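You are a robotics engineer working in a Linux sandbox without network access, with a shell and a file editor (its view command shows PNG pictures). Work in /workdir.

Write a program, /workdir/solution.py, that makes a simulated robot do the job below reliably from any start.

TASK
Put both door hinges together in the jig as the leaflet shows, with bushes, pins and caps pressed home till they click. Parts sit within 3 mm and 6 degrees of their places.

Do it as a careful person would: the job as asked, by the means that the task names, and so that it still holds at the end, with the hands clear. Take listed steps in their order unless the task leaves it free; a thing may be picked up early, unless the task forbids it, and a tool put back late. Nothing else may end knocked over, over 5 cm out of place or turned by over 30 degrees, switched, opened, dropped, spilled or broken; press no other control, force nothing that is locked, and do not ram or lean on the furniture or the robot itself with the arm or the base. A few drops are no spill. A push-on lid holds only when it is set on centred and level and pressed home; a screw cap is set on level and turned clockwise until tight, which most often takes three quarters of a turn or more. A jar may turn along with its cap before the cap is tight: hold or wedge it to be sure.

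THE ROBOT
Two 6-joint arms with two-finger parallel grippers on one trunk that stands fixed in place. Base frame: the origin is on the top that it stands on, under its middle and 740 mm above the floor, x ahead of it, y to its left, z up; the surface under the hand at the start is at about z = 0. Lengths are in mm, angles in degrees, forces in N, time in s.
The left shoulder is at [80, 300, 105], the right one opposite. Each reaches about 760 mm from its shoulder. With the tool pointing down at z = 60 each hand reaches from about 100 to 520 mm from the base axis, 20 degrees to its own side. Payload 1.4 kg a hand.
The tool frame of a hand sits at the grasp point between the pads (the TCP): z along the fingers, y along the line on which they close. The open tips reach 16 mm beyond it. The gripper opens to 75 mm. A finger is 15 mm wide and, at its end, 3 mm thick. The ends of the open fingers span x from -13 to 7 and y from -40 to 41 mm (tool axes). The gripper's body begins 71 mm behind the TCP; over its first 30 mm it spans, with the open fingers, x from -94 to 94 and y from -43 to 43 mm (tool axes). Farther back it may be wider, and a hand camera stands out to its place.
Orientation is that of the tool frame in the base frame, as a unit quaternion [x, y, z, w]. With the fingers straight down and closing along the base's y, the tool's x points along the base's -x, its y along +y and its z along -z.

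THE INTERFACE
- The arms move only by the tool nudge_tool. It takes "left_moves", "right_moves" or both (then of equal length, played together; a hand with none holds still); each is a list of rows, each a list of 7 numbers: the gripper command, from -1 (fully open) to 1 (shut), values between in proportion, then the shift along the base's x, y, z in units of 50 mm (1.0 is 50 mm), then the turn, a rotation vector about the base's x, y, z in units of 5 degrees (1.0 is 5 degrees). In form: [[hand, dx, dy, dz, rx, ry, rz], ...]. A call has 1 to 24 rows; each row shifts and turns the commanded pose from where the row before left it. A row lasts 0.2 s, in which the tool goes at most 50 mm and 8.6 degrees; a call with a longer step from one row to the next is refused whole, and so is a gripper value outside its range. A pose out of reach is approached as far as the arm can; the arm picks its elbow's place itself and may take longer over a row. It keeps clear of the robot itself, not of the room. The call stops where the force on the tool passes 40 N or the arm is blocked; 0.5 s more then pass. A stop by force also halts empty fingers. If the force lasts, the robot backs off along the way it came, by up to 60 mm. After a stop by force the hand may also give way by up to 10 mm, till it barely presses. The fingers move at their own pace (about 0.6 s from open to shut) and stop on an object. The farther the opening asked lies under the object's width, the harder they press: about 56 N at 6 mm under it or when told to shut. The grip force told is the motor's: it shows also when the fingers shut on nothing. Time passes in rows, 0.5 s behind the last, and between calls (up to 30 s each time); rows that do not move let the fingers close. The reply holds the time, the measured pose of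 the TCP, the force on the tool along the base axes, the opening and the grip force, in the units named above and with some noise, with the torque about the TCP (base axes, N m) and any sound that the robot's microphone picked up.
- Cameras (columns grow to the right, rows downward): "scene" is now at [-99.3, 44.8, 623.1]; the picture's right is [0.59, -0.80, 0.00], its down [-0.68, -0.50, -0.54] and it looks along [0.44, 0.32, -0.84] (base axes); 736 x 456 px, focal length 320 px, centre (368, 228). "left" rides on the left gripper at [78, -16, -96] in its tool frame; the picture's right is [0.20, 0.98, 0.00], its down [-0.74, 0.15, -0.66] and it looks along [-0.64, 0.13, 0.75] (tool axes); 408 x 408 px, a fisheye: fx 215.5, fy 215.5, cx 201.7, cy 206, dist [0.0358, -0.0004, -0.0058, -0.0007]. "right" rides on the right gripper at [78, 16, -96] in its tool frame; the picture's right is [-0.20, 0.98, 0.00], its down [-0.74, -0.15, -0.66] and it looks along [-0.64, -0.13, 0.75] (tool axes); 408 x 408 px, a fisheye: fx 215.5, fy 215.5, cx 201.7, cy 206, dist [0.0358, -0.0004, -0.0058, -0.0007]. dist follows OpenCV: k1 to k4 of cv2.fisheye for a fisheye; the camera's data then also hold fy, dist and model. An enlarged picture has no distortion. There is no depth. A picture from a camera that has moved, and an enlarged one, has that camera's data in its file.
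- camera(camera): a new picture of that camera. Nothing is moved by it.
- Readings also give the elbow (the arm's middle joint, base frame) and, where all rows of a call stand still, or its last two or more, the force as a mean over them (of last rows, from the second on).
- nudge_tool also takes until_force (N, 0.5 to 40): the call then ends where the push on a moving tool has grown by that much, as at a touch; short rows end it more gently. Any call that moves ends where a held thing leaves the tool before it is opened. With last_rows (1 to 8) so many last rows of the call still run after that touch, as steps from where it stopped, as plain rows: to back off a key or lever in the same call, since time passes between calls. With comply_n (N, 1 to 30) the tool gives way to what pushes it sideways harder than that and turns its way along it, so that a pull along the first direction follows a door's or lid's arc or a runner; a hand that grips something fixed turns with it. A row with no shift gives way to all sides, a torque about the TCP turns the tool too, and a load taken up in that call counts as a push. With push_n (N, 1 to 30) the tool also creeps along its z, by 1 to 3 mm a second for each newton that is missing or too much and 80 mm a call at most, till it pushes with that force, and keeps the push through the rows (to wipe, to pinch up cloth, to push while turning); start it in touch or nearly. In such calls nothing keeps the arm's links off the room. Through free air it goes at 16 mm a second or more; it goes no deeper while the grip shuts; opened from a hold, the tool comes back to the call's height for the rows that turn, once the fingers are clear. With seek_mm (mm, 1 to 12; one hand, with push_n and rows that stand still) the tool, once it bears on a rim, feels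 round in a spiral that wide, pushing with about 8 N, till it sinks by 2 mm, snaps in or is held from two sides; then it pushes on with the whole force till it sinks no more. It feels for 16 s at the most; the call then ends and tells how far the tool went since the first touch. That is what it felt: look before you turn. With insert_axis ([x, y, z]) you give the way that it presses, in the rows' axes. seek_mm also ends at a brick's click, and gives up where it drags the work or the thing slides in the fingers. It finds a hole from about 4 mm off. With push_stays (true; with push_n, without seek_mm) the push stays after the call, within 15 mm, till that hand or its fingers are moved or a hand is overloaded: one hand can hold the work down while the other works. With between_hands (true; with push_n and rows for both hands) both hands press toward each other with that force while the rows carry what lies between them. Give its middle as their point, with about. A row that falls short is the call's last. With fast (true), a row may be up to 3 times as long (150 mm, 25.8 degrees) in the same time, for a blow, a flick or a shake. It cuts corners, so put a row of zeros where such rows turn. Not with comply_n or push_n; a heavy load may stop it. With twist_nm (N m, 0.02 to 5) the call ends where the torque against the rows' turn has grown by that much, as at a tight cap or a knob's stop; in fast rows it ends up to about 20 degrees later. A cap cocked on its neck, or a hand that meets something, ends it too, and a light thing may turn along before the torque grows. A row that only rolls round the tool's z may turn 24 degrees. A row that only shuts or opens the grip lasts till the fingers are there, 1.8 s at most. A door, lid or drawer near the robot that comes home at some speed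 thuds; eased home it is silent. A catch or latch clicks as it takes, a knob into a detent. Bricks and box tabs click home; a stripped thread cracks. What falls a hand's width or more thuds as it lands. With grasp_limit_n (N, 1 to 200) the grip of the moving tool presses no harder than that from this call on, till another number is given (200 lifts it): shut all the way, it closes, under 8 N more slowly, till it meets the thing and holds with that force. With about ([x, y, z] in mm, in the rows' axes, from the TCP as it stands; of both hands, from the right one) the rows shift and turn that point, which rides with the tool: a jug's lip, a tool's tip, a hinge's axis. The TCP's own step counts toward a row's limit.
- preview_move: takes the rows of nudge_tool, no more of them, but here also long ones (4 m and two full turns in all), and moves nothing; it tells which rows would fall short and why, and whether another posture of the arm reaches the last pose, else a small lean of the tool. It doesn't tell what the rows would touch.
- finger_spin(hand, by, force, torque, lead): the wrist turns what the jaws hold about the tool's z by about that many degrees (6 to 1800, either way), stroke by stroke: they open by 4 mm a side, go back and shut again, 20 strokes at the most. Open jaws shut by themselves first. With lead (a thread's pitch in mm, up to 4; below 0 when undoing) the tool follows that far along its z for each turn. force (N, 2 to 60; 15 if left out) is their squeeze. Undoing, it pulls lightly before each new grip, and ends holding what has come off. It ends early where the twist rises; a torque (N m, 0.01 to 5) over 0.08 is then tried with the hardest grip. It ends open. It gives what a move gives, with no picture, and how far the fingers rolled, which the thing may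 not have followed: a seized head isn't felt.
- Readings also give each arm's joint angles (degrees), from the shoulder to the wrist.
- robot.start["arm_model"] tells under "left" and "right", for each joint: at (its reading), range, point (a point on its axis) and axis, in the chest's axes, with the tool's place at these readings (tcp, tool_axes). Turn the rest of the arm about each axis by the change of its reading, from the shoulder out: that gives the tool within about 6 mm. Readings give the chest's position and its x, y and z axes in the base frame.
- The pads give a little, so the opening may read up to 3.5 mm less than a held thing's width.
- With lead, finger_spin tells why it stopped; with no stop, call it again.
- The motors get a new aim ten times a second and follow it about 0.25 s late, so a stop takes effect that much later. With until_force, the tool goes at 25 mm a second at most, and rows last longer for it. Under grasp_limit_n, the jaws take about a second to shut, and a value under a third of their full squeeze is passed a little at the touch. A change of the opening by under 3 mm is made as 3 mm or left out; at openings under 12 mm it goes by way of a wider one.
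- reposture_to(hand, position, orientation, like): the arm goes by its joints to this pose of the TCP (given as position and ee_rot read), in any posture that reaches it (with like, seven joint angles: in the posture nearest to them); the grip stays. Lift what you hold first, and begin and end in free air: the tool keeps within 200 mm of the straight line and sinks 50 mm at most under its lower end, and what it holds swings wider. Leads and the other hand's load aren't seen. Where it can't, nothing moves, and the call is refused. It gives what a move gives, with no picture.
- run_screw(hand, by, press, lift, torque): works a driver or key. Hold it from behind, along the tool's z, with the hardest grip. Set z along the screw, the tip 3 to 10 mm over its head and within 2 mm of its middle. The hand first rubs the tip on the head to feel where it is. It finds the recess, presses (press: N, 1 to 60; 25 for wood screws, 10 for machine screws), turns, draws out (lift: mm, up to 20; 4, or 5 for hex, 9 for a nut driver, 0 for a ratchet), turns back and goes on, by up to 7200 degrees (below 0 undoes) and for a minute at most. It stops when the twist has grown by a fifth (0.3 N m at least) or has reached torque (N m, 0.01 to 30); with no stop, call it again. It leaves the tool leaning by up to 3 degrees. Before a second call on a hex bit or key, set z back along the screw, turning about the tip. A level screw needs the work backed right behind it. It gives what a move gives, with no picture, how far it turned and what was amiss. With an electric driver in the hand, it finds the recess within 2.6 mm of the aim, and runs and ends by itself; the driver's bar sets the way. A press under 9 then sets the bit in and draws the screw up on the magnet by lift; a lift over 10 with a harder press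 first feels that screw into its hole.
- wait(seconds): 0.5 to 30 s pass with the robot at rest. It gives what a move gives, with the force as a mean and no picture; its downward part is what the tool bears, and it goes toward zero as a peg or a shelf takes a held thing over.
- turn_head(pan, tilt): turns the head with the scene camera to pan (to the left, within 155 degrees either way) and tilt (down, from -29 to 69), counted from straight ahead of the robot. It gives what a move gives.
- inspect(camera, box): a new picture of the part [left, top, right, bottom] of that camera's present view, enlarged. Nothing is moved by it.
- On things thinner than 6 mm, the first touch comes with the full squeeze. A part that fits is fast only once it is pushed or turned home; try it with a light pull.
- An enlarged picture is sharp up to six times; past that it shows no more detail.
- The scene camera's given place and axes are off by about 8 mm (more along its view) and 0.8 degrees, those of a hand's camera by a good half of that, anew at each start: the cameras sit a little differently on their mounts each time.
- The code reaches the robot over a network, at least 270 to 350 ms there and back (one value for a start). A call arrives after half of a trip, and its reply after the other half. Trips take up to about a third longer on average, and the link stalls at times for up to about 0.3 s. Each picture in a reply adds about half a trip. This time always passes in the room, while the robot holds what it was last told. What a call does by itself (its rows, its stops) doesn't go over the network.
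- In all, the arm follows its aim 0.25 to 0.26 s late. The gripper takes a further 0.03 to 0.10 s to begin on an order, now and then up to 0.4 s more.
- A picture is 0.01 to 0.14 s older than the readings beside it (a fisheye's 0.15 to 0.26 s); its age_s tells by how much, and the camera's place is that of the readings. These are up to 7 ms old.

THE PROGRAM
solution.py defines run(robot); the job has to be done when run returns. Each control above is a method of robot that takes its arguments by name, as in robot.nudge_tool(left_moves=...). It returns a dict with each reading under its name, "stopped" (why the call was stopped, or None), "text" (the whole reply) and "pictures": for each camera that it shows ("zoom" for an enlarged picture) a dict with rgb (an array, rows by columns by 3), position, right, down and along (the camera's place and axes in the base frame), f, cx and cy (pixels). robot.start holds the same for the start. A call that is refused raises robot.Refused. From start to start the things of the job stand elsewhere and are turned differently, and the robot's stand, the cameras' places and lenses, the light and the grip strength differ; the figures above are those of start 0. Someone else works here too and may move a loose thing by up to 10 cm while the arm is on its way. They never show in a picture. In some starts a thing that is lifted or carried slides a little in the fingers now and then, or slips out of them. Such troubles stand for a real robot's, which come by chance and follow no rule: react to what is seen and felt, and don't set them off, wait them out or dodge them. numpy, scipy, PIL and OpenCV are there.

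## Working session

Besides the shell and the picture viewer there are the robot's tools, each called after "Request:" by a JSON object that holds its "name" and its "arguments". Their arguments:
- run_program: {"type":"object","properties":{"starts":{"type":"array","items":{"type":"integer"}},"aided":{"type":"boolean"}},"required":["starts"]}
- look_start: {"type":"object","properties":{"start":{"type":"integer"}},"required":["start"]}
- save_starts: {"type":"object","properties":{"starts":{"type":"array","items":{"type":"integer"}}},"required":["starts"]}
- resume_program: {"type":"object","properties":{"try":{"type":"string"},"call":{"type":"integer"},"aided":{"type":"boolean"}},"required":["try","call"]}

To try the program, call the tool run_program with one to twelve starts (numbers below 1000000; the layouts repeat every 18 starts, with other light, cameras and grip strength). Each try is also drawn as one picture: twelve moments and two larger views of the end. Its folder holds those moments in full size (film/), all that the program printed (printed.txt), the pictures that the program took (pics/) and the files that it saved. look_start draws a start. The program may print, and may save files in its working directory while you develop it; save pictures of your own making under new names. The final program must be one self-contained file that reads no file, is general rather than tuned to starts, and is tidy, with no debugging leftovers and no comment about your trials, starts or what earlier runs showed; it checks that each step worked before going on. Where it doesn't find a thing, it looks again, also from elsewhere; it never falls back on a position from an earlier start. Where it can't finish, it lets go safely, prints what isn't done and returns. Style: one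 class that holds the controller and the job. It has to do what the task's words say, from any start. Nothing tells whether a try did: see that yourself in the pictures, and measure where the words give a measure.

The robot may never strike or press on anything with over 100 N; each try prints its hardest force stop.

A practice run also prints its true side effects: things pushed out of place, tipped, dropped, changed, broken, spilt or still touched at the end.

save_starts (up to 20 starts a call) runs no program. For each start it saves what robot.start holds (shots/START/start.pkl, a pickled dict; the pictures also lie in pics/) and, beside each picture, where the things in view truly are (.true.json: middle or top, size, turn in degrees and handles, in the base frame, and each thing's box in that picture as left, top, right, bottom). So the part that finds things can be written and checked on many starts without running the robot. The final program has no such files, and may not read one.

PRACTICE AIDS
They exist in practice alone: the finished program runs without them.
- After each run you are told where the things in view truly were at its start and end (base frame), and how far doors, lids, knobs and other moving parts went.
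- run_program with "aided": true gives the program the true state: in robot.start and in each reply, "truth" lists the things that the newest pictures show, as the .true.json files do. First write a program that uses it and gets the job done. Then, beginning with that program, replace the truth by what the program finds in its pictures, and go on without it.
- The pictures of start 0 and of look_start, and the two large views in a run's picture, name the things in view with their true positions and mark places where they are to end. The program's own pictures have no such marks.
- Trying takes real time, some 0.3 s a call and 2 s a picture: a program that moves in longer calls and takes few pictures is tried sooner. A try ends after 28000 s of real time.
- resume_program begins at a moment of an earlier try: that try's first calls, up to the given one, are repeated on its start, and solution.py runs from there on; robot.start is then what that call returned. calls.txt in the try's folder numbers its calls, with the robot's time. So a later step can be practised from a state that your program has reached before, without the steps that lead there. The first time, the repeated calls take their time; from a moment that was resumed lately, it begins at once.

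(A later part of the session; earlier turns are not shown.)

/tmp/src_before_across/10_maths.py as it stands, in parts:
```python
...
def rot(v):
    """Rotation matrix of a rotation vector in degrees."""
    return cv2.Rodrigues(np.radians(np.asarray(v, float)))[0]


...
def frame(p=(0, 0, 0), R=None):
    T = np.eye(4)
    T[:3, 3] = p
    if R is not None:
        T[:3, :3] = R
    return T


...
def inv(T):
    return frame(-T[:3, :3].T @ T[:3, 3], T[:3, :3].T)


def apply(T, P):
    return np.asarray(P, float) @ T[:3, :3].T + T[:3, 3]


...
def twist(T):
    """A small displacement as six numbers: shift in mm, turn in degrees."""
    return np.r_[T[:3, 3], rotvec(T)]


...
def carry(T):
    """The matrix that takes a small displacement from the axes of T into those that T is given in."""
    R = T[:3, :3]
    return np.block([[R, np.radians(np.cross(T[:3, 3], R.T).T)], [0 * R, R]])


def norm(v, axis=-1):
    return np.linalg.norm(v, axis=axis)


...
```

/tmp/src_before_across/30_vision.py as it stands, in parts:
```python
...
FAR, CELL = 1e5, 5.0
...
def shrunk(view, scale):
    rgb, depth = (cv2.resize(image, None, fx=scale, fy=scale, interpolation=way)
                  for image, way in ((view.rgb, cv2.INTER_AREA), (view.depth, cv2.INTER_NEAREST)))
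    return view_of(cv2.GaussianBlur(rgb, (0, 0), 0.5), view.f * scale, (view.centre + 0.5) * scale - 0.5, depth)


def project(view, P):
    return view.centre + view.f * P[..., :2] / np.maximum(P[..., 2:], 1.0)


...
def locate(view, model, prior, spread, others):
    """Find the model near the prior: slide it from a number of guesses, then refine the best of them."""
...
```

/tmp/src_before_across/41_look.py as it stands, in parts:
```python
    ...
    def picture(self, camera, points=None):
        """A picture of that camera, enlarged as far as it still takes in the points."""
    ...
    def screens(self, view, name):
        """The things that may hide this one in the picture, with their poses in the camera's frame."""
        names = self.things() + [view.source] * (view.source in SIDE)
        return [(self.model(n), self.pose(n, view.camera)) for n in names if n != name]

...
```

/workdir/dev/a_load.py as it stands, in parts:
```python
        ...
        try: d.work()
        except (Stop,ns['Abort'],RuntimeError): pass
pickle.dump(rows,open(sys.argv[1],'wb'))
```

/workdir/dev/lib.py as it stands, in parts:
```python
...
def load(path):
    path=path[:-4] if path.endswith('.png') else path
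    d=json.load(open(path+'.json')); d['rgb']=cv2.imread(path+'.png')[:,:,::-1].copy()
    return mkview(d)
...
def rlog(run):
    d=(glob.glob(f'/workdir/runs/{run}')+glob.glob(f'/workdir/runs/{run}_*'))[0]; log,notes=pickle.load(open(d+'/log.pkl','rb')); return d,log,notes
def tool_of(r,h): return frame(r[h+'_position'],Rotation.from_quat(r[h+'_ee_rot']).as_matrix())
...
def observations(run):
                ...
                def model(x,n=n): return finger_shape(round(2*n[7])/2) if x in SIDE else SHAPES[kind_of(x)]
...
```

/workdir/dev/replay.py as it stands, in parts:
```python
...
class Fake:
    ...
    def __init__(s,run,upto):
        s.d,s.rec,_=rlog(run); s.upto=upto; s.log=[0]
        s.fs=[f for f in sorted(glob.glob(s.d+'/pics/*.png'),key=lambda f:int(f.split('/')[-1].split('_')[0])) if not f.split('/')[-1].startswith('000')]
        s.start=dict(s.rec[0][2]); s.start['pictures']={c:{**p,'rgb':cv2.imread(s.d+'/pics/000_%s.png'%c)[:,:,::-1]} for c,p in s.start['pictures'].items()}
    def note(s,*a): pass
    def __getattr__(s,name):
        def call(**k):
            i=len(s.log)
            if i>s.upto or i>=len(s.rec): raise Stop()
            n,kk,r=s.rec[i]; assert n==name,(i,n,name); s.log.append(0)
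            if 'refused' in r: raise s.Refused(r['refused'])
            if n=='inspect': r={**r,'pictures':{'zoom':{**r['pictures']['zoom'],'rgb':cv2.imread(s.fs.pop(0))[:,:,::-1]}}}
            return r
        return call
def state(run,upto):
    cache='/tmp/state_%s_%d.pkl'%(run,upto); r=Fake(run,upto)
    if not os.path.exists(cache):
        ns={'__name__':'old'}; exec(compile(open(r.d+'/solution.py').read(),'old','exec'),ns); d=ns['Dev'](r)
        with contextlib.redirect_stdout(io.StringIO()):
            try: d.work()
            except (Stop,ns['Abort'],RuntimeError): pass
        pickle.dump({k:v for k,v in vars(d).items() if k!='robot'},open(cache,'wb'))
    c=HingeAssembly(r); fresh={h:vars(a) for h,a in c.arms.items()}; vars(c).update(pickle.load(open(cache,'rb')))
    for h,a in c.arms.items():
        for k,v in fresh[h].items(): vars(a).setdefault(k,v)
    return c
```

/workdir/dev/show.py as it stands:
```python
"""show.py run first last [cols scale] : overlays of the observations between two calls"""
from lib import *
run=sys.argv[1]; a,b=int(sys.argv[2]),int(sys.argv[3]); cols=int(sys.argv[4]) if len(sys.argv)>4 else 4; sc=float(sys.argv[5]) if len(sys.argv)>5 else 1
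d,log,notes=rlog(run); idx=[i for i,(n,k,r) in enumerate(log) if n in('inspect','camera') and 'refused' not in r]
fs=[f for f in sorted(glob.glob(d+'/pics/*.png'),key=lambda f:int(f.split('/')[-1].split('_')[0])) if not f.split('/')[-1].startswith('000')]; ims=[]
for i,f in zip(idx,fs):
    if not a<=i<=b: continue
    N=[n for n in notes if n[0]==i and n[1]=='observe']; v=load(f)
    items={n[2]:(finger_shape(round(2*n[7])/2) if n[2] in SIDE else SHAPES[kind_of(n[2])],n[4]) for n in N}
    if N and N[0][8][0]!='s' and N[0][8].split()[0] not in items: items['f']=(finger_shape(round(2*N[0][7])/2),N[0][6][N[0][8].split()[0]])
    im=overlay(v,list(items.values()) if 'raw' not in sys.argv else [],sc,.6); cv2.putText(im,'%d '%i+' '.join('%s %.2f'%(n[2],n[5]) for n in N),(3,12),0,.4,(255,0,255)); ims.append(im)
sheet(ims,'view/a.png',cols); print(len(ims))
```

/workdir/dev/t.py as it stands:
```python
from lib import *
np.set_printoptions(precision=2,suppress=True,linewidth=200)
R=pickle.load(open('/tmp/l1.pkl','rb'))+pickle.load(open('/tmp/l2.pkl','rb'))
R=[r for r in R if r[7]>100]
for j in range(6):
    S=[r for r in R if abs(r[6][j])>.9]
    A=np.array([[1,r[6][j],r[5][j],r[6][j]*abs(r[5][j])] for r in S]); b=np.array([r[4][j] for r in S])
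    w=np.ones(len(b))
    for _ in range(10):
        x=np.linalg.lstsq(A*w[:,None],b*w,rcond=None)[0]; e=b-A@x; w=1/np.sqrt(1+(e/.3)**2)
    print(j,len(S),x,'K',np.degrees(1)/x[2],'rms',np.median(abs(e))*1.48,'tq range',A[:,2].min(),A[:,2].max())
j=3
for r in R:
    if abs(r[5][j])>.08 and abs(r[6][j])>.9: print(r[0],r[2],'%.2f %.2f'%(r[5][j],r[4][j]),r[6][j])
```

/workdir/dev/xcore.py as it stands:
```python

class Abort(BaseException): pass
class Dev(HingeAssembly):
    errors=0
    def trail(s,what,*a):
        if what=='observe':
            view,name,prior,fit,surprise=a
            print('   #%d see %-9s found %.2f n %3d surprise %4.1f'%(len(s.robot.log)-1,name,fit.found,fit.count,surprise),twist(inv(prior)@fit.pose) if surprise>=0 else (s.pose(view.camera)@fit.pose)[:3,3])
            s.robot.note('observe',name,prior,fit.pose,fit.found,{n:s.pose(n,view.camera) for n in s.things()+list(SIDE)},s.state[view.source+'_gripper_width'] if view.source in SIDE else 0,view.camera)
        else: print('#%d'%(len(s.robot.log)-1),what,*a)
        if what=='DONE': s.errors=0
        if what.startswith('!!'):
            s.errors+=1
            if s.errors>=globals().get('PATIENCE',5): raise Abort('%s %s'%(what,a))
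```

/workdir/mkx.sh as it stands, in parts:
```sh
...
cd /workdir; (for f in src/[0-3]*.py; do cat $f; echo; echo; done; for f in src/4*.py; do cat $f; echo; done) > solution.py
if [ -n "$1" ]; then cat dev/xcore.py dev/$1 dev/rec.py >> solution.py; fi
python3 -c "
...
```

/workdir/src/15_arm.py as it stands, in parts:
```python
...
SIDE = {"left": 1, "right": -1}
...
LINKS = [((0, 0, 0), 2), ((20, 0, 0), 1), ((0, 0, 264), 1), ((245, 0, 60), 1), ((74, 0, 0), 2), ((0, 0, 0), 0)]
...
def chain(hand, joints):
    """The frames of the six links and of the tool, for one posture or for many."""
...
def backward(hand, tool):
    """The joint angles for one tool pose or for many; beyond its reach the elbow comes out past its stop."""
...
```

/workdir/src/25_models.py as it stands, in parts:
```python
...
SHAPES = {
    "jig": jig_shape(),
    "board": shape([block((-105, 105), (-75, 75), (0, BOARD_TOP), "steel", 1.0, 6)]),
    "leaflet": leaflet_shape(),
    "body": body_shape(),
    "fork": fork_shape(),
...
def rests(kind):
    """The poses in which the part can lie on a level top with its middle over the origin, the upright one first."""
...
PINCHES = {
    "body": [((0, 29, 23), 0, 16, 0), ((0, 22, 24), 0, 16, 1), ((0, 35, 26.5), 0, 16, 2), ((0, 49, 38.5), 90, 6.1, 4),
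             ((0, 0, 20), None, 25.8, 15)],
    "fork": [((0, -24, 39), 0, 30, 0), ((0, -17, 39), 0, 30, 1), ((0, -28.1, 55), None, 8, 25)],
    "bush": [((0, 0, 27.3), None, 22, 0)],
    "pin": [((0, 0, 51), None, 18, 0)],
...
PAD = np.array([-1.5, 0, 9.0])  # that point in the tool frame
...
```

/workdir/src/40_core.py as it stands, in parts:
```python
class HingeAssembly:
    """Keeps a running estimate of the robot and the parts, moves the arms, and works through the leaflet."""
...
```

```bash
cd /workdir/dev; sed -i "s/except (Stop,ns\['Abort'\],RuntimeError): pass/except (Stop,ns['Abort'],RuntimeError,AssertionError): pass/" a_load.py
(python3 a_load.py /tmp/l1.pkl 027_start21 027_start31 023_start2 023_start4 &  python3 a_load.py /tmp/l2.pkl 027_start27 027_start29 023_start7; wait); python3 t.py | head -60
```

```text
0 225 [-0.05  0.23  0.    0.  ] K inf rms 0.2695046168756409 tq range 0.0 0.0
1 315 [ 0.08  0.54  0.44 -0.22] K 130.80071009320747 rms 0.36282424834028176 tq range -1.0397605525681963 0.0
2 594 [-0.25  0.6   0.95  0.02] K 60.45895022109082 rms 0.48125703159524647 tq range -1.0070535451579907 0.0
3 558 [0.04 0.4  7.24 0.28] K 7.915957725705376 rms 0.32750810713984807 tq range -0.15985488027792338 0.3124264864086652
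4 241 [-0.08  0.39  6.88 -1.35] K 8.329888989734819 rms 0.18991547130393743 tq range -0.07022572918523635 0.13168390085328807
5 291 [ -0.11   0.41   4.21 -21.19] K 13.615868793242477 rms 0.34680018871426094 tq range -0.0042475843664016326 0.022970508359629414
027_start21 33 0.12 1.33 1.0
027_start21 34 0.12 1.72 1.0
027_start21 37 0.10 0.35 -1.0
027_start21 39 0.10 0.24 -1.0
027_start21 58 -0.16 -0.29 1.0
027_start21 59 -0.14 -0.24 1.0
027_start21 64 0.12 0.41 -1.0
027_start21 69 0.13 1.04 1.0
027_start21 76 0.13 1.30 1.0
027_start21 87 0.13 1.37 1.0
027_start21 185 0.24 2.30 0.9846110572087715
027_start21 187 0.24 1.71 -1.0
027_start21 219 0.11 0.77 1.0
027_start21 220 0.11 1.02 1.0
027_start21 224 0.13 0.28 -1.0
027_start21 236 0.20 0.78 1.0
027_start21 237 0.19 1.85 1.0
027_start21 242 0.25 1.17 -1.0
027_start21 262 0.26 2.16 1.0
027_start21 271 0.26 2.32 1.0
027_start21 292 0.26 2.46 1.0
027_start21 313 0.25 2.30 1.0
027_start21 317 0.25 2.35 1.0
027_start21 319 0.25 1.37 -1.0
027_start21 339 0.26 2.16 1.0
027_start21 350 0.25 2.12 1.0
027_start21 371 0.25 2.39 1.0
027_start21 392 0.24 2.40 1.0
027_start21 393 0.23 1.97 1.0
027_start21 396 0.24 2.26 1.0
027_start21 398 0.24 1.53 -1.0
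027_start21 399 0.25 2.08 1.0
027_start21 418 0.24 2.34 1.0
027_start21 439 0.25 2.38 1.0
027_start21 460 0.25 2.37 1.0
027_start21 481 0.25 2.53 1.0
027_start21 482 0.23 2.05 1.0
027_start21 485 0.25 2.47 1.0
027_start21 487 0.24 1.69 -1.0
027_start21 507 0.25 2.56 1.0
027_start21 528 0.25 2.35 1.0
027_start21 529 0.25 2.44 -1.0
027_start21 531 0.25 2.13 1.0
027_start21 549 0.25 2.50 1.0
027_start21 570 0.25 2.64 1.0
027_start21 571 0.23 2.33 1.0
027_start21 574 0.24 2.70 1.0
027_start21 576 0.24 1.93 -1.0
027_start21 596 0.25 2.66 1.0
027_start21 617 0.25 2.73 1.0
027_start21 638 0.25 2.60 1.0
027_start21 659 0.24 3.21 1.0
027_start31 42 0.31 1.94 -1.0
023_start2 73 0.13 1.57 1.0/workdir/dev/t.py:11: RuntimeWarning: divide by zero encountered in scalar divide
  print(j,len(S),x,'K',np.degrees(1)/x[2],'rms',np.median(abs(e))*1.48,'tq range',A[:,2].min(),A[:,2].max())
```

```bash
cd /workdir/dev; cat > t.py <<'EOF'
from lib import *
np.set_printoptions(precision=2,suppress=True,linewidth=200)
rows=[]
for run in [x.split('/')[-1] for x in sorted(glob.glob('/workdir/runs/02[237]_*'))]:
    try: d,log,notes=rlog(run)
    except Exception as e: continue
    aim={h:tool_of(log[0][2],h) for h in SIDE}; ok=True
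    for i,(n,k,r) in enumerate(log):
        if n!='nudge_tool' or 'refused' in r: continue
        h='left' if 'left_moves' in k else 'right'
        for row in k[h+'_moves']: aim[h]=frame(aim[h][:3,3]+50*np.array(row[1:4]),rot(5*np.array(row[4:]))@aim[h][:3,:3])
        if r['stopped'] or 'short by' in r['text']: break
        T=tool_of(r,h); q=backward(h,T); fr=chain(h,q); F=np.array(r[h+'_ft_force']); M=np.array(r[h+'_moment'])
        tq=[(np.cross(T[:3,3]-A[:3,3],F)/1000+M)@A[:3,a] for A,(_,a) in zip(fr,LINKS)]
        tq0=[(np.cross(apply(T,(0,0,16))-A[:3,3],Z*F[2])/1000)@A[:3,a] for A,(_,a) in zip(fr,LINKS)]
        rows.append((run,i,backward(h,aim[h])-q,np.array(tq),F,np.array(tq0)))
for j in range(6):
    for name,S in (('all',rows),('press',[r for r in rows if r[4][2]>12])):
        x=np.array([r[3][j] for r in S]); y=np.radians([r[2][j] for r in S]); print(j,name,len(S),'K',-(x@x)/(x@y),'corr',np.corrcoef(x,y)[0,1],'range',x.min(),x.max())
for r in [r for r in rows if r[4][2]>22][::6]: print(r[0],r[1],r[2],r[3],r[4],r[5][3])
EOF
python3 t.py | head -40
```

```text
0 all 3111 K 142.69472724042097 corr -0.20284805387962498 range -0.87209 0.8620099999999999
0 press 186 K -177.50041174990685 corr 0.08568676293055934 range -0.37179000000000006 0.34367
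1 all 3111 K 92.31375330992775 corr -0.6988673240645036 range -6.713909233820589 3.126761346408175
1 press 186 K 74.86239592292617 corr -0.9743174137341324 range -6.713909233820589 -0.8334957697407811
2 all 3111 K 77.72868573937001 corr -0.8785952496249798 range -7.178789417353788 3.6635768285078556
2 press 186 K 77.94379309074012 corr -0.937693136312121 range -7.178789417353788 -1.8094558139212564
3 all 3111 K 35.604811097940214 corr -0.48182609083996203 range -2.3342218362920235 2.0352837446989698
3 press 186 K 11.246294931754393 corr -0.927880842237104 range -0.5652680613384069 1.9360631037909135
4 all 3111 K 14.427145901271931 corr -0.796786909160872 range -1.035613682029006 1.238085768916444
4 press 186 K 10.405255700323767 corr -0.9653439474493253 range -1.035613682029006 1.238085768916444
5 all 3111 K 51.25031543841772 corr -0.1900427719644412 range -0.3611214093197929 0.3258483271405195
5 press 186 K 173.78961747746234 corr 0.02254922727862502 range -0.18945310015261788 0.24792634196729577
022_start1 146 [-0.3   3.46  3.27 -0.52 -0.87  0.06] [-0.14 -4.61 -5.04  0.43 -0.02 -0.07] [ 1.2  0.2 22.1] 0.5105602568898364
023_start4 265 [-0.38  2.76  3.81 -1.65  4.79 -0.24] [ 0.11 -3.38 -5.64  0.33 -0.83  0.05] [ 0.1  1.1 24. ] 0.7645073519793472
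027_start21 169 [ 0.11  2.66  4.12 -2.08 -3.93  0.16] [-0.25 -3.73 -5.76  0.16  0.49 -0.05] [ 2.5 -0.7 23.6] 0.8797766870346979
```

```bash
cd /workdir; ls runs/027_start29; cat dev/sum.py | head -30; grep -H "isn't where\|slipped" runs/0*/log.txt | cut -c1-120; cd dev; python3 show.py 027_start31 64 79 5 0.45
```

```text
calls.txt
film
film.png
log.pkl
log.txt
pics
printed.txt
solution.py
import sys,glob,re
for d in sorted(glob.glob('/workdir/runs/%s_*'%sys.argv[1]),key=lambda d:int(d.split('start')[-1])):
    L=open(d+'/log.txt').read().splitlines(); n=int(d.split('start')[-1])
    done=[l.split() for l in L if ' DONE ' in l]
    print(d.split('/')[-1],'(layout %d)'%(n%18),'done',len(done),'calls',' '.join(x[0][1:] for x in done))
    last=None
    for l in L:
        if '!!' in l and not l.startswith('!! done'):
            k=re.sub(r'^#\d+ ','',l)
            if k!=last: print('     ',l[:170])
            last=k
runs/020_start0/log.txt:#165 !! fork 1 the fork 1 slipped out
runs/021_start0/log.txt:#168 !! fork 1 the fork 1 slipped out
runs/021_start1/log.txt:#37 !! body 0 the body 0 slipped out
runs/022_start2/log.txt:#108 !! bush 0 the bush 0 isn't where it was
runs/022_start2/log.txt:#121 !! bush 0 the bush 0 isn't where it was
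runs/022_start2/log.txt:#146 !! bush 0 the bush 0 isn't where it was
runs/022_start2/log.txt:#160 !! bush 0 the bush 0 isn't where it was
runs/022_start2/log.txt:#174 !! bush 0 the bush 0 isn't where it was
runs/022_start2/log.txt:!! GAVE UP !! ('bush 0', RuntimeError("the bush 0 isn't where it was"))
runs/022_start4/log.txt:#129 !! bush 1 the bush 1 isn't where it was
runs/022_start4/log.txt:#137 !! bush 1 the bush 1 isn't where it was
runs/022_start4/log.txt:#145 !! bush 1 the bush 1 isn't where it was
runs/022_start4/log.txt:#165 !! bush 1 the bush 1 isn't where it was
runs/022_start4/log.txt:#185 !! bush 1 the bush 1 isn't where it was
runs/022_start4/log.txt:!! GAVE UP !! ('bush 1', RuntimeError("the bush 1 isn't where it was"))
runs/022_start5/log.txt:#39 !! body 0 the body 0 slipped out
runs/023_start2/log.txt:#208 !! fork 1 the fork 1 isn't where it was
runs/023_start6/log.txt:#200 !! fork 1 the fork 1 slipped out
runs/027_start29/log.txt:#39 !! body 0 the body 0 isn't where it was
runs/027_start29/log.txt:#385 !! cap 0 the cap 0 isn't where it was
runs/027_start31/log.txt:#61 !! body 0 the body 0 isn't where it was
14
```

View /workdir/view/a.png

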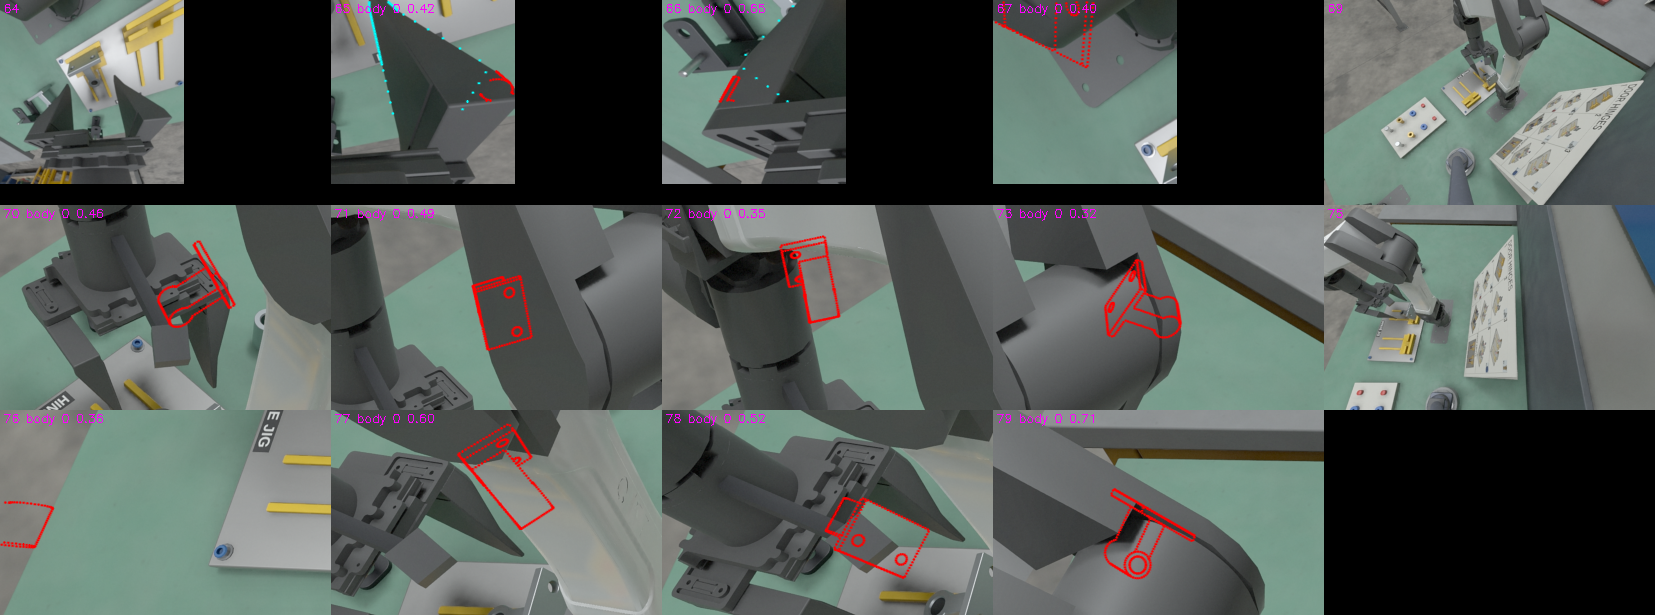

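```bash
cd /workdir/dev; cat > t.py <<'EOF'
from lib import *
np.set_printoptions(precision=2,suppress=True,linewidth=200)
R=pickle.load(open('/tmp/l1.pkl','rb'))+pickle.load(open('/tmp/l2.pkl','rb'))
R=[r for r in R if r[7]>100]
for key in sorted({r[:2] for r in R}):
    out=[]
    for j in range(6):
        S=[r for r in R if abs(r[6][j])>.9 and r[:2]==key]
        if len(S)<10: out.append('   -   '); continue
        A=np.array([[1,r[6][j]] for r in S]); b=np.array([r[4][j]-1.2*np.degrees(r[5][j])/[80,80,80,10,10,10][j] for r in S])
        w=np.ones(len(b))
        for _ in range(10):
            x=np.linalg.lstsq(A*w[:,None],b*w,rcond=None)[0]; e=b-A@x; w=1/np.sqrt(1+(e/.3)**2)
        out.append('%5.2f %4.2f (%.2f)'%(*x,np.median(abs(e))*1.48))
    print(key,' | '.join(out))
for k in PINCHES:
    m=SHAPES[k]; print(k,'mean',m.dots.mean(0),'size',m.size,len(m.P))
    for r in rests(k): print('   down',r[:3,:3].T@-Z,'h',apply(r,m.dots.mean(0))[2].round(1))
EOF
python3 t.py; cat ../src/20_shapes.py | sed -n 50,90p
```

```text
('023_start2', 'left') -0.08 0.26 (0.20) | -0.07 0.57 (0.33) |  0.15 0.55 (0.26) | -0.15 0.43 (0.20) |  0.01 0.42 (0.19) | -0.19 0.44 (0.22)
('023_start2', 'right')    -    |    -    |    -    |    -    |    -    |    -   
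('023_start4', 'left')    -    |    -    | -0.00 0.30 (0.41) | -0.19 0.28 (0.33) |    -    |    -   
('023_start4', 'right')  0.05 0.26 (0.19) |  0.19 0.46 (0.32) | -0.44 0.55 (0.30) |  0.03 0.35 (0.19) | -0.15 0.41 (0.29) | -0.78 0.37 (0.72)
('023_start7', 'left') -0.19 0.31 (0.26) |  0.18 0.50 (0.30) | -0.39 0.55 (0.62) |  0.13 0.36 (0.57) | -0.05 0.42 (0.10) | -0.28 0.35 (0.22)
('023_start7', 'right')    -    |    -    |    -    |    -    |    -    |    -   
('027_start21', 'right') -0.09 0.21 (0.27) |  0.54 0.38 (0.33) | -0.44 0.58 (0.42) |  0.19 0.47 (0.39) | -0.06 0.30 (0.15) | -0.17 0.22 (0.27)
('027_start27', 'left')  0.17 0.15 (0.22) |  0.15 0.51 (0.26) | -0.52 0.61 (0.31) |  0.22 0.36 (0.24) | -0.25 0.27 (0.17) |  0.24 0.34 (0.34)
('027_start29', 'left') -0.09 0.36 (0.17) | -0.05 0.49 (0.22) | -0.13 0.60 (0.36) |  0.04 0.40 (0.24) | -0.07 0.45 (0.18) |  0.12 0.40 (0.31)
('027_start29', 'right')    -    |    -    |    -    |    -    |    -    |    -   
('027_start31', 'left')    -    |    -    |    -    |    -    |    -    |    -   
('027_start31', 'right') -0.10 0.11 (0.24) |    -    |    -    |    -    |    -    | -0.25 0.23 (0.06)
body mean [-0.05 21.23 19.63] size 97.7108464073462 989
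   down [ 0.  0. -1.] h 19.6
   down [-0.95 -0.32 -0.  ] h 19.6
   down [ 0.  1. -0.] h 30.8
   down [ 0.95 -0.32 -0.  ] h 19.8
   down [ 0.   -0.23  0.97] h 18.0
fork mean [ -0.02 -25.93  28.23] size 108.09717850156868 1018
   down [ 0.  0. -1.] h 28.2
   down [-0.51  0.   -0.86] h 31.9
   down [ 0.51  0.   -0.86] h 31.9
   down [-0.97  0.26 -0.  ] h 23.0
   down [-0.2   0.98 -0.  ] h 40.6
   down [ 0. -1. -0.] h 24.1
   down [ 0.  1. -0.] h 39.9
   down [ 0.2   0.98 -0.  ] h 40.6
   down [ 0.97  0.26 -0.  ] h 23.0
   down [ 0.   -0.75  0.66] h 28.5
   down [-0.7   0.19  0.69] h 27.5
   down [0.7  0.19 0.69] h 27.5
   down [-0.38 -0.38  0.84] h 33.6
   down [ 0.38 -0.38  0.84] h 33.6
   down [0.   0.48 0.88] h 32.9
   down [0. 0. 1.] h 36.8
bush mean [ 0.27 -0.37 16.76] size 42.00417718138042 888
   down [ 0.  0. -1.] h 16.8
   down [ 0.99  0.   -0.15] h 9.1
   down [0. 0. 1.] h 11.6
pin mean [ 0.02  0.01 28.44] size 59.54064852115737 1512
   down [ 0.  0. -1.] h 28.4
   down [ 1.    0.   -0.09] h 7.4
   down [0. 0. 1.] h 25.6
roller mean [-0.2   0.09  6.67] size 35.83051843777871 380
   down [ 0.  0. -1.] h 6.7
   down [ 1.  0. -0.] h 12.1
   down [0. 0. 1.] h 5.4
cap mean [ 0.12 -0.01  6.06] size 25.559539275972874 324
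   down [ 0.  0. -1.] h 6.1
   down [ 1.    0.   -0.01] h 7.8
   down [0. 0. 1.] h 5.7
    looks = np.concatenate([[p.look] * len(p.edges) for p in pieces])
    P, T, A, B, radius = rows[:, :3], rows[:, 3:6], rows[:, 6:9], rows[:, 9:12], rows[:, 12]
    owner = np.concatenate([[n] * len(p.edges) for n, p in enumerate(pieces)])
    filled = np.zeros((3, len(P)), bool)
    for n, piece in enumerate(pieces):
        if piece.planes is not None:
            for k, (a, b) in enumerate(((1, -1), (-1, 1), (1, 1))):
                Q = P + 0.3 * unit(a * A + b * B)
                filled[k] |= (owner != n) & ((Q @ piece.planes[:, :3].T + piece.planes[:, 3]).max(1) < -0.01)
    hole = radius < 0
    sharp = (A * B).sum(1) < 0.85
    count = filled.sum(0)
    keep = hole | (count == 0) | (sharp & (count == 2) & filled[2])
    radius = np.where(hole | (count > 0), 0, radius)
    points = np.vstack([p.points for p in pieces])
    low, high = points.min(0), points.max(0)
    dots = P[keep][np.unique(np.round(P[keep] / 3), axis=0, return_index=True)[1]]
    return SimpleNamespace(solids=solids, P=P[keep], T=T[keep], A=A[keep], B=B[keep], radius=radius[keep],
                           hole=hole[keep], sharp=(sharp | hole)[keep], inner=(count > 0)[keep] & ~hole[keep],
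                           look=looks[keep], low=low, high=high, middle=(low + high) / 2, size=norm(high - low), dots=dots)


def group(base, others):
    """One shape of a base and of other shapes that stand at given places on it."""
    members = [(base, np.zeros(3))] + others
    joined = {key: np.concatenate([getattr(model, key) for model, _ in members])
              for key in ("T", "A", "B", "radius", "hole", "sharp", "inner", "look")}
    solids = [SimpleNamespace(planes=piece.planes - np.outer(piece.planes[:, :3] @ place, (0, 0, 0, 1)), look=piece.look)
              for model, place in members for piece in model.solids]
    return SimpleNamespace(**{**vars(base), **joined, "solids": solids, "P": np.vstack([model.P + place for model, place in members])})


def crossed(solids, P, D, margin):
    """Which of the segments from P to P + D pass through one of the solids, grown by the margin."""
    hit = np.zeros(len(P), bool)
    for piece in solids:
        a = P @ piece.planes[:, :3].T + (piece.planes[:, 3] - margin)
        b = D @ piece.planes[:, :3].T
        t = -a / np.where(np.abs(b) < 1e-9, 1e-9, b)
        hit |= np.where(b < -1e-9, t, 0).max(1).clip(0) < np.where(b < -1e-9, 1, t).min(1).clip(None, 1)
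    return hit
```

```bash
cd /workdir/dev; cat lib.py | head -40; cat t_find.py; cat > t.py <<'EOF'
from replay import *
ims=[]
for run,k in (('027_start31',63),('027_start31',68),('027_start31',74),('027_start29',387)):
    c=state(run,k); r=c.robot; r.upto=10**6; r.log=[0]*(k+1); n=sum(1 for x in r.rec[:k+1] if x[0]=='inspect'); r.fs=r.fs[n:]
    src=r.rec[k+1][1]['camera']; v=c.picture(src)
    im=v.rgb.clip(0,255).astype(np.uint8).copy(); m=np.uint8(v.depth<FAR)
    for other,at in c.screens(v,''):
        for piece in other.solids:
            P=apply(at,np.vstack([piece.points,piece.edges[:,:3]]))
            if (P[:,2]>20).sum()>2: cv2.fillConvexPoly(m,cv2.convexHull(project(v,P[P[:,2]>20]).astype(np.int32)),1)
    cv2.drawContours(im,cv2.findContours(m,cv2.RETR_LIST,cv2.CHAIN_APPROX_NONE)[0],-1,(255,0,0),1); ims.append(im)
H=np.zeros((912,1150,3),np.uint8); H[:408,:408]=ims[0]; H[456:864,:408]=ims[3]; H[:456,410:1146]=ims[1]; H[456:,410:1146]=ims[2]
cv2.imwrite('/workdir/view/a.png',H[:,:,::-1])
EOF
python3 t.py
```

```text
import glob,json,sys,pickle,time
for _f in sorted(glob.glob('/workdir/src/[0-3]*.py')): exec(compile(open(_f).read(),_f,'exec'))
np.set_printoptions(precision=2,suppress=True,linewidth=170)
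def load(path):
    path=path[:-4] if path.endswith('.png') else path
    d=json.load(open(path+'.json')); d['rgb']=cv2.imread(path+'.png')[:,:,::-1].copy()
    return mkview(d)
def mkview(picture):
    u, _, v = np.linalg.svd(np.array([picture["right"], picture["down"], picture["along"]], float).T)
    rgb = cv2.GaussianBlur(np.asarray(picture["rgb"], np.float32), (0, 0), 0.8)
    V=view_of(rgb,float(picture['f']),np.array([picture["cx"], picture["cy"]], float) - 0.5,np.full(rgb.shape[:2],1e6,np.float32)); V.pose=frame(picture["position"], u @ v); return V
def zooms(run): return sorted(glob.glob(f'/workdir/runs/{run}_*/pics/*zoom.png'))
def overlay(view,items,sc=1,gamma=.7):
    im=cv2.resize((255*(view.rgb[:,:,::-1]/255.)**gamma).astype(np.uint8),None,fx=sc,fy=sc,interpolation=cv2.INTER_CUBIC)
    for k,(m,T) in enumerate(items):
        l=outline(view,m,T,[x for j,x in enumerate(items) if j!=k])
        for (u,v),a in zip((l.uv+.5)*sc-.5,l.alone):
            cv2.circle(im,(int(u*16),int(v*16)),10,[(255,0,255) if a else (0,0,255),(255,255,0),(0,255,0),(0,255,255),(255,128,0)][k%5],-1,cv2.LINE_AA,4)
    return im
def sheet(ims,out,cols=4):
    H=max(i.shape[0] for i in ims);W=max(i.shape[1] for i in ims)
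    M=np.zeros(((len(ims)+cols-1)//cols*H,cols*W,3),np.uint8)
    for k,i in enumerate(ims): M[k//cols*H:k//cols*H+i.shape[0],k%cols*W:k%cols*W+i.shape[1]]=i
    cv2.imwrite('/workdir/'+out,M)
def shapefit(views,make,par,free,poses,rounds=(4,3,3,2,2),others=None,sig=(30,30,30,10,10,10),priors=None,shared=False,each=False):
    """joint fit of shape numbers and poses; model derivative by nearest outline point"""
    from scipy.spatial import cKDTree
    par=dict(par); poses=list(poses); others=others or [()]*len(views); priors=priors or list(poses)
    for reach in rounds:
        nf=len(free); Js=[];rs=[]
        for n,(v,o) in enumerate(zip(views,others)):
            if each: m=make(par,n); ms=[make({**par,k:par[k]+.05},n) for k in free]
            elif n==0: m=make(par); ms=[make({**par,k:par[k]+.05}) for k in free]
            poses[n]=refine(v,m,poses[n],priors[n],sig,o,(reach,)).pose if not shared else poses[n]
            T=poses[n]; l=outline(v,m,T,o); off,st=edge_peaks(v,l,reach); vote=st*np.exp(-.5*(off/(.45*reach))**2)
            e=(vote*off).sum(1)/(vote.sum(1)+1e-9); w=np.sqrt(vote.max(1)*l.weight)
            J=np.zeros((len(e),nf+6*len(views)))
            for j,mm in enumerate(ms):
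                l2=outline(v,mm,T,o); d,i=cKDTree(np.c_[l2.P,l2.normal*3]).query(np.c_[l.P,l.normal*3])
                J[:,j]=np.where(d<.4,((l2.uv[i]-l.uv)*l.normal).sum(1)/.05,0)
from lib import *
exec(''.join(open(f).read()+'\n' for f in sorted(glob.glob('/workdir/src/4*.py'))))
L=pickle.load(open('/workdir/dev/layouts.pkl','rb'))
class Fake:
    def __init__(s,k): s.start=pickle.load(open(f'/workdir/shots/{k}/start.pkl','rb')); s.n=0
    def turn_head(s,**k):
        s.n+=1
        if s.n>1: raise Trouble('one view')
        return s.start
    def inspect(s,camera,box):
        p=s.start['pictures'][camera]; k=736/(box[2]-box[0]); M=np.array([[k,0,-box[0]*k+(k-1)/2],[0,k,-box[1]*k+(k-1)/2]])
        return {'pictures':{'zoom':{**p,'rgb':cv2.warpAffine(p['rgb'],M,(736,456),flags=cv2.INTER_CUBIC),'f':p['f']*k,'cx':(p['cx']-box[0])*k,'cy':(p['cy']-box[1])*k}}}
class T(HingeAssembly):
    def trail(s,w,*a):
        if w=='observe': s.out.append('%s %.2f/%d'%(a[1],a[3].found,a[3].count)); s.wide=getattr(s,'wide',None)
    def overviews(s,near):
        for v in super().overviews(near): s.wide=v; yield v
ims=[]
for k in map(int,sys.argv[1:]):
    d=T(Fake(k)); d.out=[]; t=time.time()
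    try: d.find(['jig','leaflet','board','fork 0','fork 1','body 0','body 1'])
    except Trouble as e: pass
    print(k,'%.0fs'%(time.time()-t),' | '.join(d.out)); v=d.wide
    im=overlay(v,[(d.model(n),d.pose(n,v.camera)) for n in d.things()]); im[v.depth<FAR]=im[v.depth<FAR]*.7+(60,0,0); ims.append(im)
sheet(ims,'view/a.png',2)Traceback (most recent call last):
  File "/workdir/dev/t.py", line 5, in <module>
    src=r.rec[k+1][1]['camera']; v=c.picture(src)
                                   ~~~~~~~~~^^^^^
  File "job", line 142, in picture
  File "job", line 347, in ask
  File "/workdir/dev/replay.py", line 19, in call
    if n=='inspect': r={**r,'pictures':{'zoom':{**r['pictures']['zoom'],'rgb':cv2.imread(s.fs.pop(0))[:,:,::-1]}}}
                                                                                         ~~~~~~~~^^^
IndexError: pop from empty list
```

View /workdir/view/a.png

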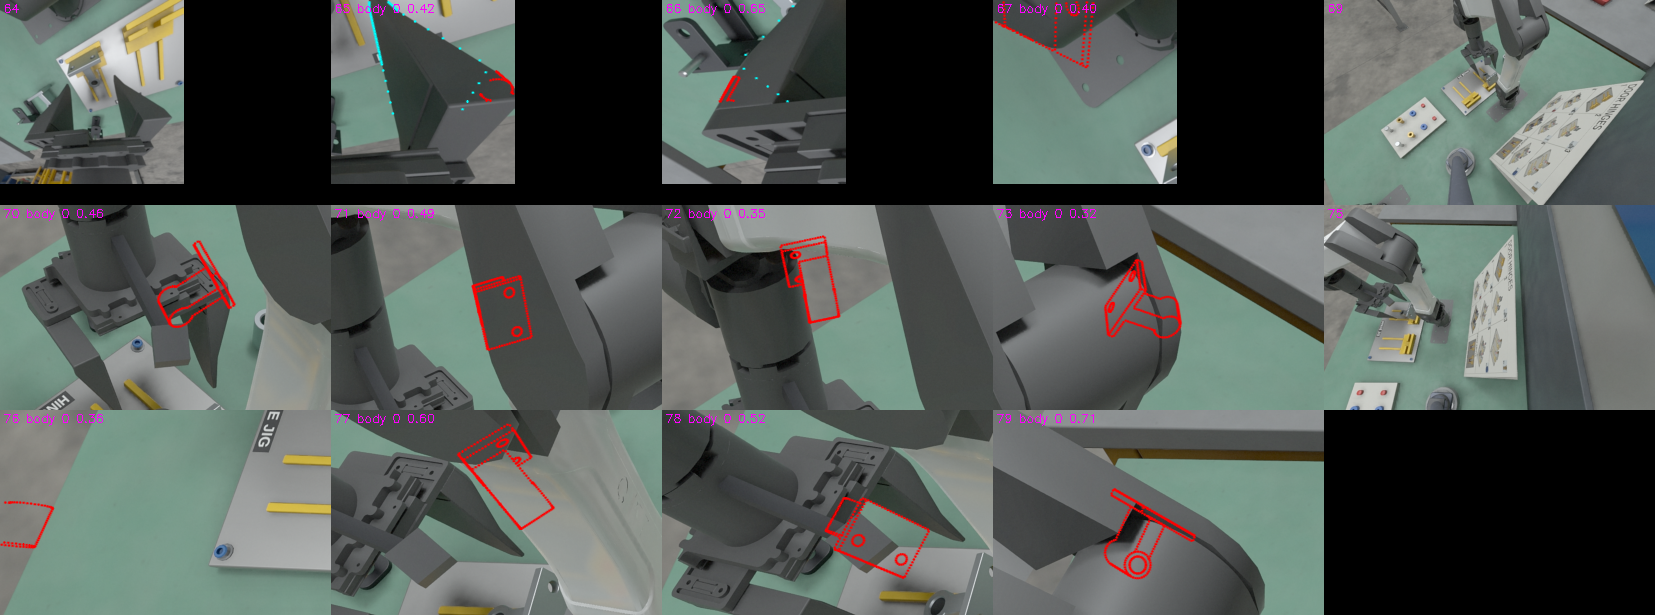

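```bash
cd /workdir/dev; cat rec.py; sed -n '/def rlog/,$p' lib.py; python3 - <<'EOF'
s=open('replay.py').read()
s=s.replace("        s.start=dict(","        s.fs=dict(zip([i for i,x in enumerate(s.rec) if x[0]=='inspect' and 'refused' not in x[2]],s.fs))\n        s.start=dict(").replace("s.fs.pop(0)","s.fs[i]")
s=s.replace("except (Stop,ns['Abort'],RuntimeError): pass","except (Stop,ns['Abort'],RuntimeError): pass\n            except AssertionError as e: print('DIVERGED',e,file=sys.stderr)")
s=s.replace("    return c\n","    r.upto=10**6; r.log=[0]*(upto+1)\n    return c\n")
s+='''def saved(run,call):
    """the state that the run noted last at or before that call"""
    import zlib
    r=Fake(run,10**6); k,_,blob=[n for n in rlog(run)[2] if n[1]=='state' and n[0]<=call][-1]
    c=HingeAssembly(r); fresh={h:vars(a) for h,a in c.arms.items()}; vars(c).update(pickle.loads(zlib.decompress(blob))); c.bench=np.float32(c.bench)/255
    for h,a in c.arms.items():
        for key,v in fresh[h].items(): vars(a).setdefault(key,v)
    r.log=[0]*(k+1); return c
'''
open('replay.py','w').write(s)
s=open('xcore.py').read()
s=s.replace("        if what=='DONE': s.errors=0\n","        if what=='DONE': s.errors=0\n        if what in('pick','seek','deliver') or what.startswith('!!'):\n            import zlib,pickle\n            s.robot.note('state',zlib.compress(pickle.dumps({**{k:v for k,v in vars(s).items() if k not in('robot','rng')},'bench':np.uint8(s.bench*255),'state':{k:v for k,v in s.state.items() if k!='pictures'}})))\n")
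open('xcore.py','w').write(s)
EOF
sed -i 's/c=state(run,k); r=c.robot;.*/c=state(run,k); r=c.robot/' t.py; python3 t.py
```

```text
# ---------------------------------------------------------------- DEV ONLY
import pickle as _pickle, time as _time, traceback as _tb
np.set_printoptions(precision=2, suppress=True, linewidth=200)
class Rec:
    def __init__(s, robot):
        s._r = robot; s.start = robot.start; s.Refused = robot.Refused; s.log = [('start', {}, s._strip(robot.start))]; s.notes = []
    def _strip(s, r):
        d = {k: v for k, v in r.items() if k != 'pictures'}
        d['pictures'] = {c: {k: v for k, v in p.items() if k != 'rgb'} for c, p in r.get('pictures', {}).items()}
        return d
    def __getattr__(s, name):
        f = getattr(s._r, name)
        def call(**k):
            try:
                r = f(**k)
            except s.Refused as e:
                s.log.append((name, k, {'refused': str(e)})); raise
            s.log.append((name, k, s._strip(r))); return r
        return call
    def note(s, *a): s.notes.append((len(s.log) - 1,) + a)
    def save(s): _pickle.dump((s.log, s.notes), open('log.pkl', 'wb'))
def run(robot):
    import signal, threading, os, sys
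    r = Rec(robot); limit = globals().get('WATCHDOG', 420)
    def bark(*a): raise KeyboardInterrupt('watchdog')
    def kill(): print('WATCHDOG KILL'); sys.stdout.flush(); r.save(); os._exit(1)
    t = threading.Timer(limit + 40, kill); t.daemon = True; t.start()
    try: signal.signal(signal.SIGALRM, bark); signal.alarm(limit)
    except Exception as e: print('no alarm', e)
    t0 = _time.time(); real_out = sys.stdout; sys.stdout = open('log.txt', 'w', buffering=1)
    try: main(r)
    except BaseException: print('!!', _tb.format_exc()); print(_tb.format_exc()[-600:], file=real_out)
    finally:
        try: signal.alarm(0)
        except Exception: pass
        t.cancel(); r.save(); sys.stdout.close(); sys.stdout = real_out; print(''.join(l[:160] for l in open('log.txt') if l.startswith('!!'))[-900:], end=''); print('real %.0f s, cpu %.0f s, %d calls' % (_time.time() - t0, _time.process_time(), len(r.log)))
def rlog(run):
    d=(glob.glob(f'/workdir/runs/{run}')+glob.glob(f'/workdir/runs/{run}_*'))[0]; log,notes=pickle.load(open(d+'/log.pkl','rb')); return d,log,notes
def tool_of(r,h): return frame(r[h+'_position'],Rotation.from_quat(r[h+'_ee_rot']).as_matrix())
def angles(r,h):
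    q=r[h+'_joint angles']; s=SIDE[h]; return np.array([-s*q[0],q[1],q[3]-90,q[4],s*(q[5]-90),-s*q[6]])
def jac(h,q):
    F=chain(h,q); p=F[-1][:3,3]; A=[T[:3,ax] for T,(o,ax) in zip(F,LINKS)]
    return np.array([np.r_[np.cross(a,p-T[:3,3]),a] for a,T in zip(A,F)]).T
def gtorque(h,q):
    F=chain(h,q); M=[(1,(0,0,132),1.47),(2,(122,0,55),.98),(3,(60,0,0),.47),(4,(30,0,0),.4),(5,(70,0,-15),.75)]
    return np.array([sum(np.cross(apply(F[l],c)-F[j][:3,3],[0,0,-9.81*m])@(F[j][:3,:3]@LINKS[j][1]) for l,c,m in M if l>=j)/1000 for j in range(6)])
def observations(run):
    d,log,notes=rlog(run); idx=[i for i,(n,k,r) in enumerate(log) if n in('inspect','camera') and 'refused' not in r]
    fs=[f for f in sorted(glob.glob(d+'/pics/*.png'),key=lambda f:int(f.split('/')[-1].split('_')[0])) if not f.split('/')[-1].startswith('000')]
    for i,f in zip(idx,fs):
        for n in notes:
            if n[0]==i and n[1]=='observe':
                def model(x,n=n): return finger_shape(round(2*n[7])/2) if x in SIDE else SHAPES[kind_of(x)]
                src=n[8].split()[0]
                yield SimpleNamespace(call=i,file=f,name=n[2],prior=n[3],pose=n[4],found=n[5],model=model(n[2]),cam=src,others=[(model(x),T) for x,T in n[6].items() if x!=n[2] and (x not in SIDE or x==src)])DIVERGED (192, 'nudge_tool', 'preview_move')
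```

View /workdir/view/a.png

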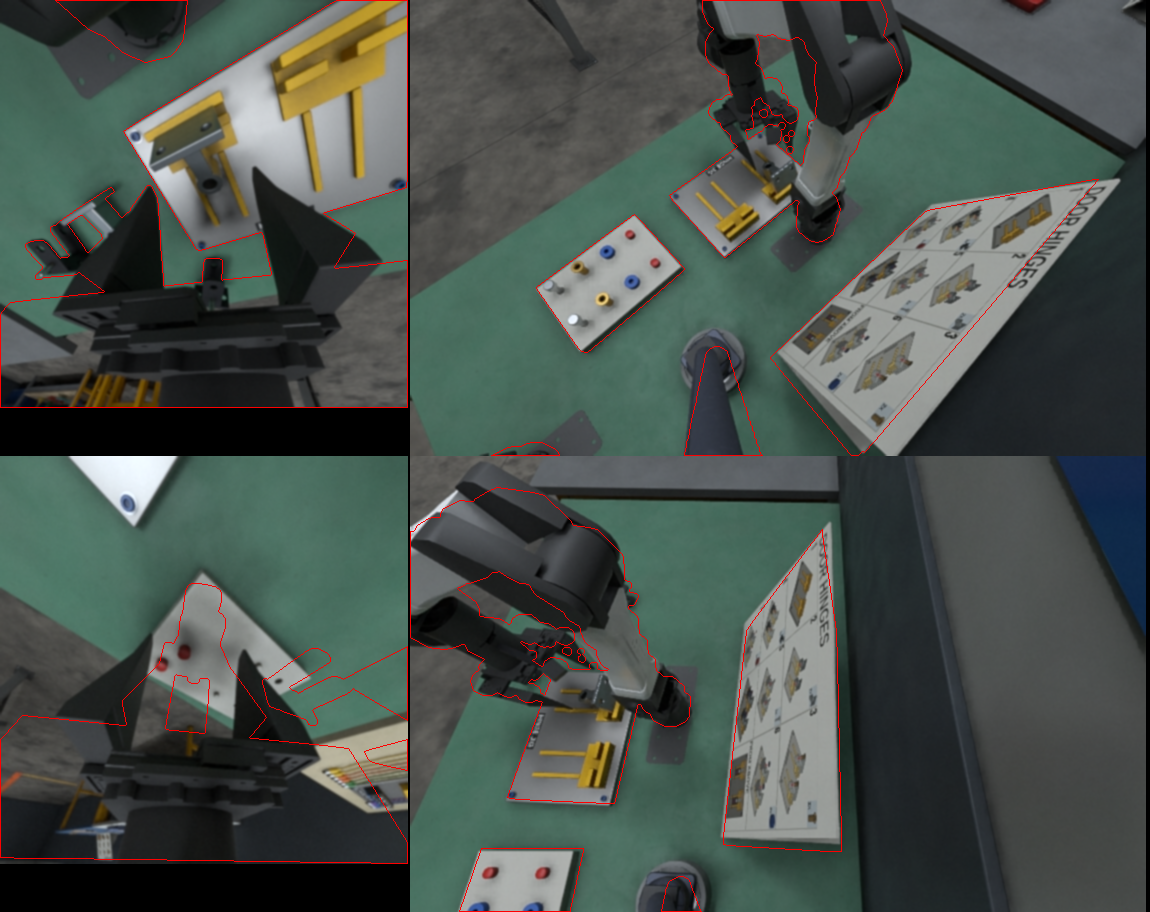

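```bash
cd /workdir/dev; cat > a_hand.py <<'EOF'
from lib import *
for run in sys.argv[1:]:
    d,log,notes=rlog(run); seen=set()
    for o in observations(run):
        if o.name in SIDE or o.name=='jig' or o.cam=='scene': continue
        r=log[o.call][2]
        n=[n for n in notes if n[0]==o.call and n[1]=='observe' and n[2]==o.name][0]
        inh=inv(n[6][o.cam])@o.pose
        last=[x[2] for x in log[:o.call] if o.cam+'_grip_force' in x[2]][-1]
        if last[o.cam+'_grip_force']<20 or norm(apply(inh,o.model.middle)-PAD)>45 or (o.name,o.call//12) in seen: continue
        L=open(d+'/log.txt').read()
        picks=[l for l in L.splitlines() if ' pick ' in l and int(l.split()[0][1:])<=o.call]
        if o.name not in picks[-1]: continue
        seen.add((o.name,o.call//12))
        v=load(o.file); v=shrunk(v,min(1,5*norm(apply(o.pose,o.model.middle))/v.f))
        A=carry(inv(inh)@frame(PAD)); out=[]
        for doubt in (.15,3,7):
            S=A@np.diag((doubt*np.array([1,.03,1,.1,3,.1]))**2)@A.T+np.diag([.3,.3,.5,.3,.3,.3])**2
            f=locate(v,o.model,o.pose,S,o.others); out.append((f.found,f.support,twist(inv(o.pose)@f.pose)))
        print(run,o.call,o.name,' | '.join('%.2f x%.2f t%4.1f r%4.1f'%(f,s/out[0][1],norm(t[:3]),norm(t[3:])) for f,s,t in out))
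EOF
(python3 a_hand.py 027_start31 027_start27 023_start2 > /tmp/o1 & python3 a_hand.py 027_start29 023_start4 023_start7 >/tmp/o2; wait); cat /tmp/o1 /tmp/o2 | wc -l; cat /tmp/o1 /tmp/o2 | awk '{a=substr($11,2)+0; b=substr($16,2)+0; if (a>1.04||b>1.04||NR<4) print}'
```

```text
121
027_start31 37 body 0 0.66 x1.00 t 0.9 r 0.6 | 0.65 x0.99 t 0.1 r 0.2 | 0.65 x0.99 t 0.2 r 0.4
027_start31 50 body 0 0.56 x1.00 t 0.3 r 0.2 | 0.55 x0.98 t 0.8 r 0.3 | 0.62 x1.39 t 0.6 r 0.5
027_start27 44 body 0 0.65 x1.00 t 0.1 r 0.1 | 0.65 x1.00 t 0.1 r 0.1 | 0.65 x1.00 t 0.2 r 0.1
```

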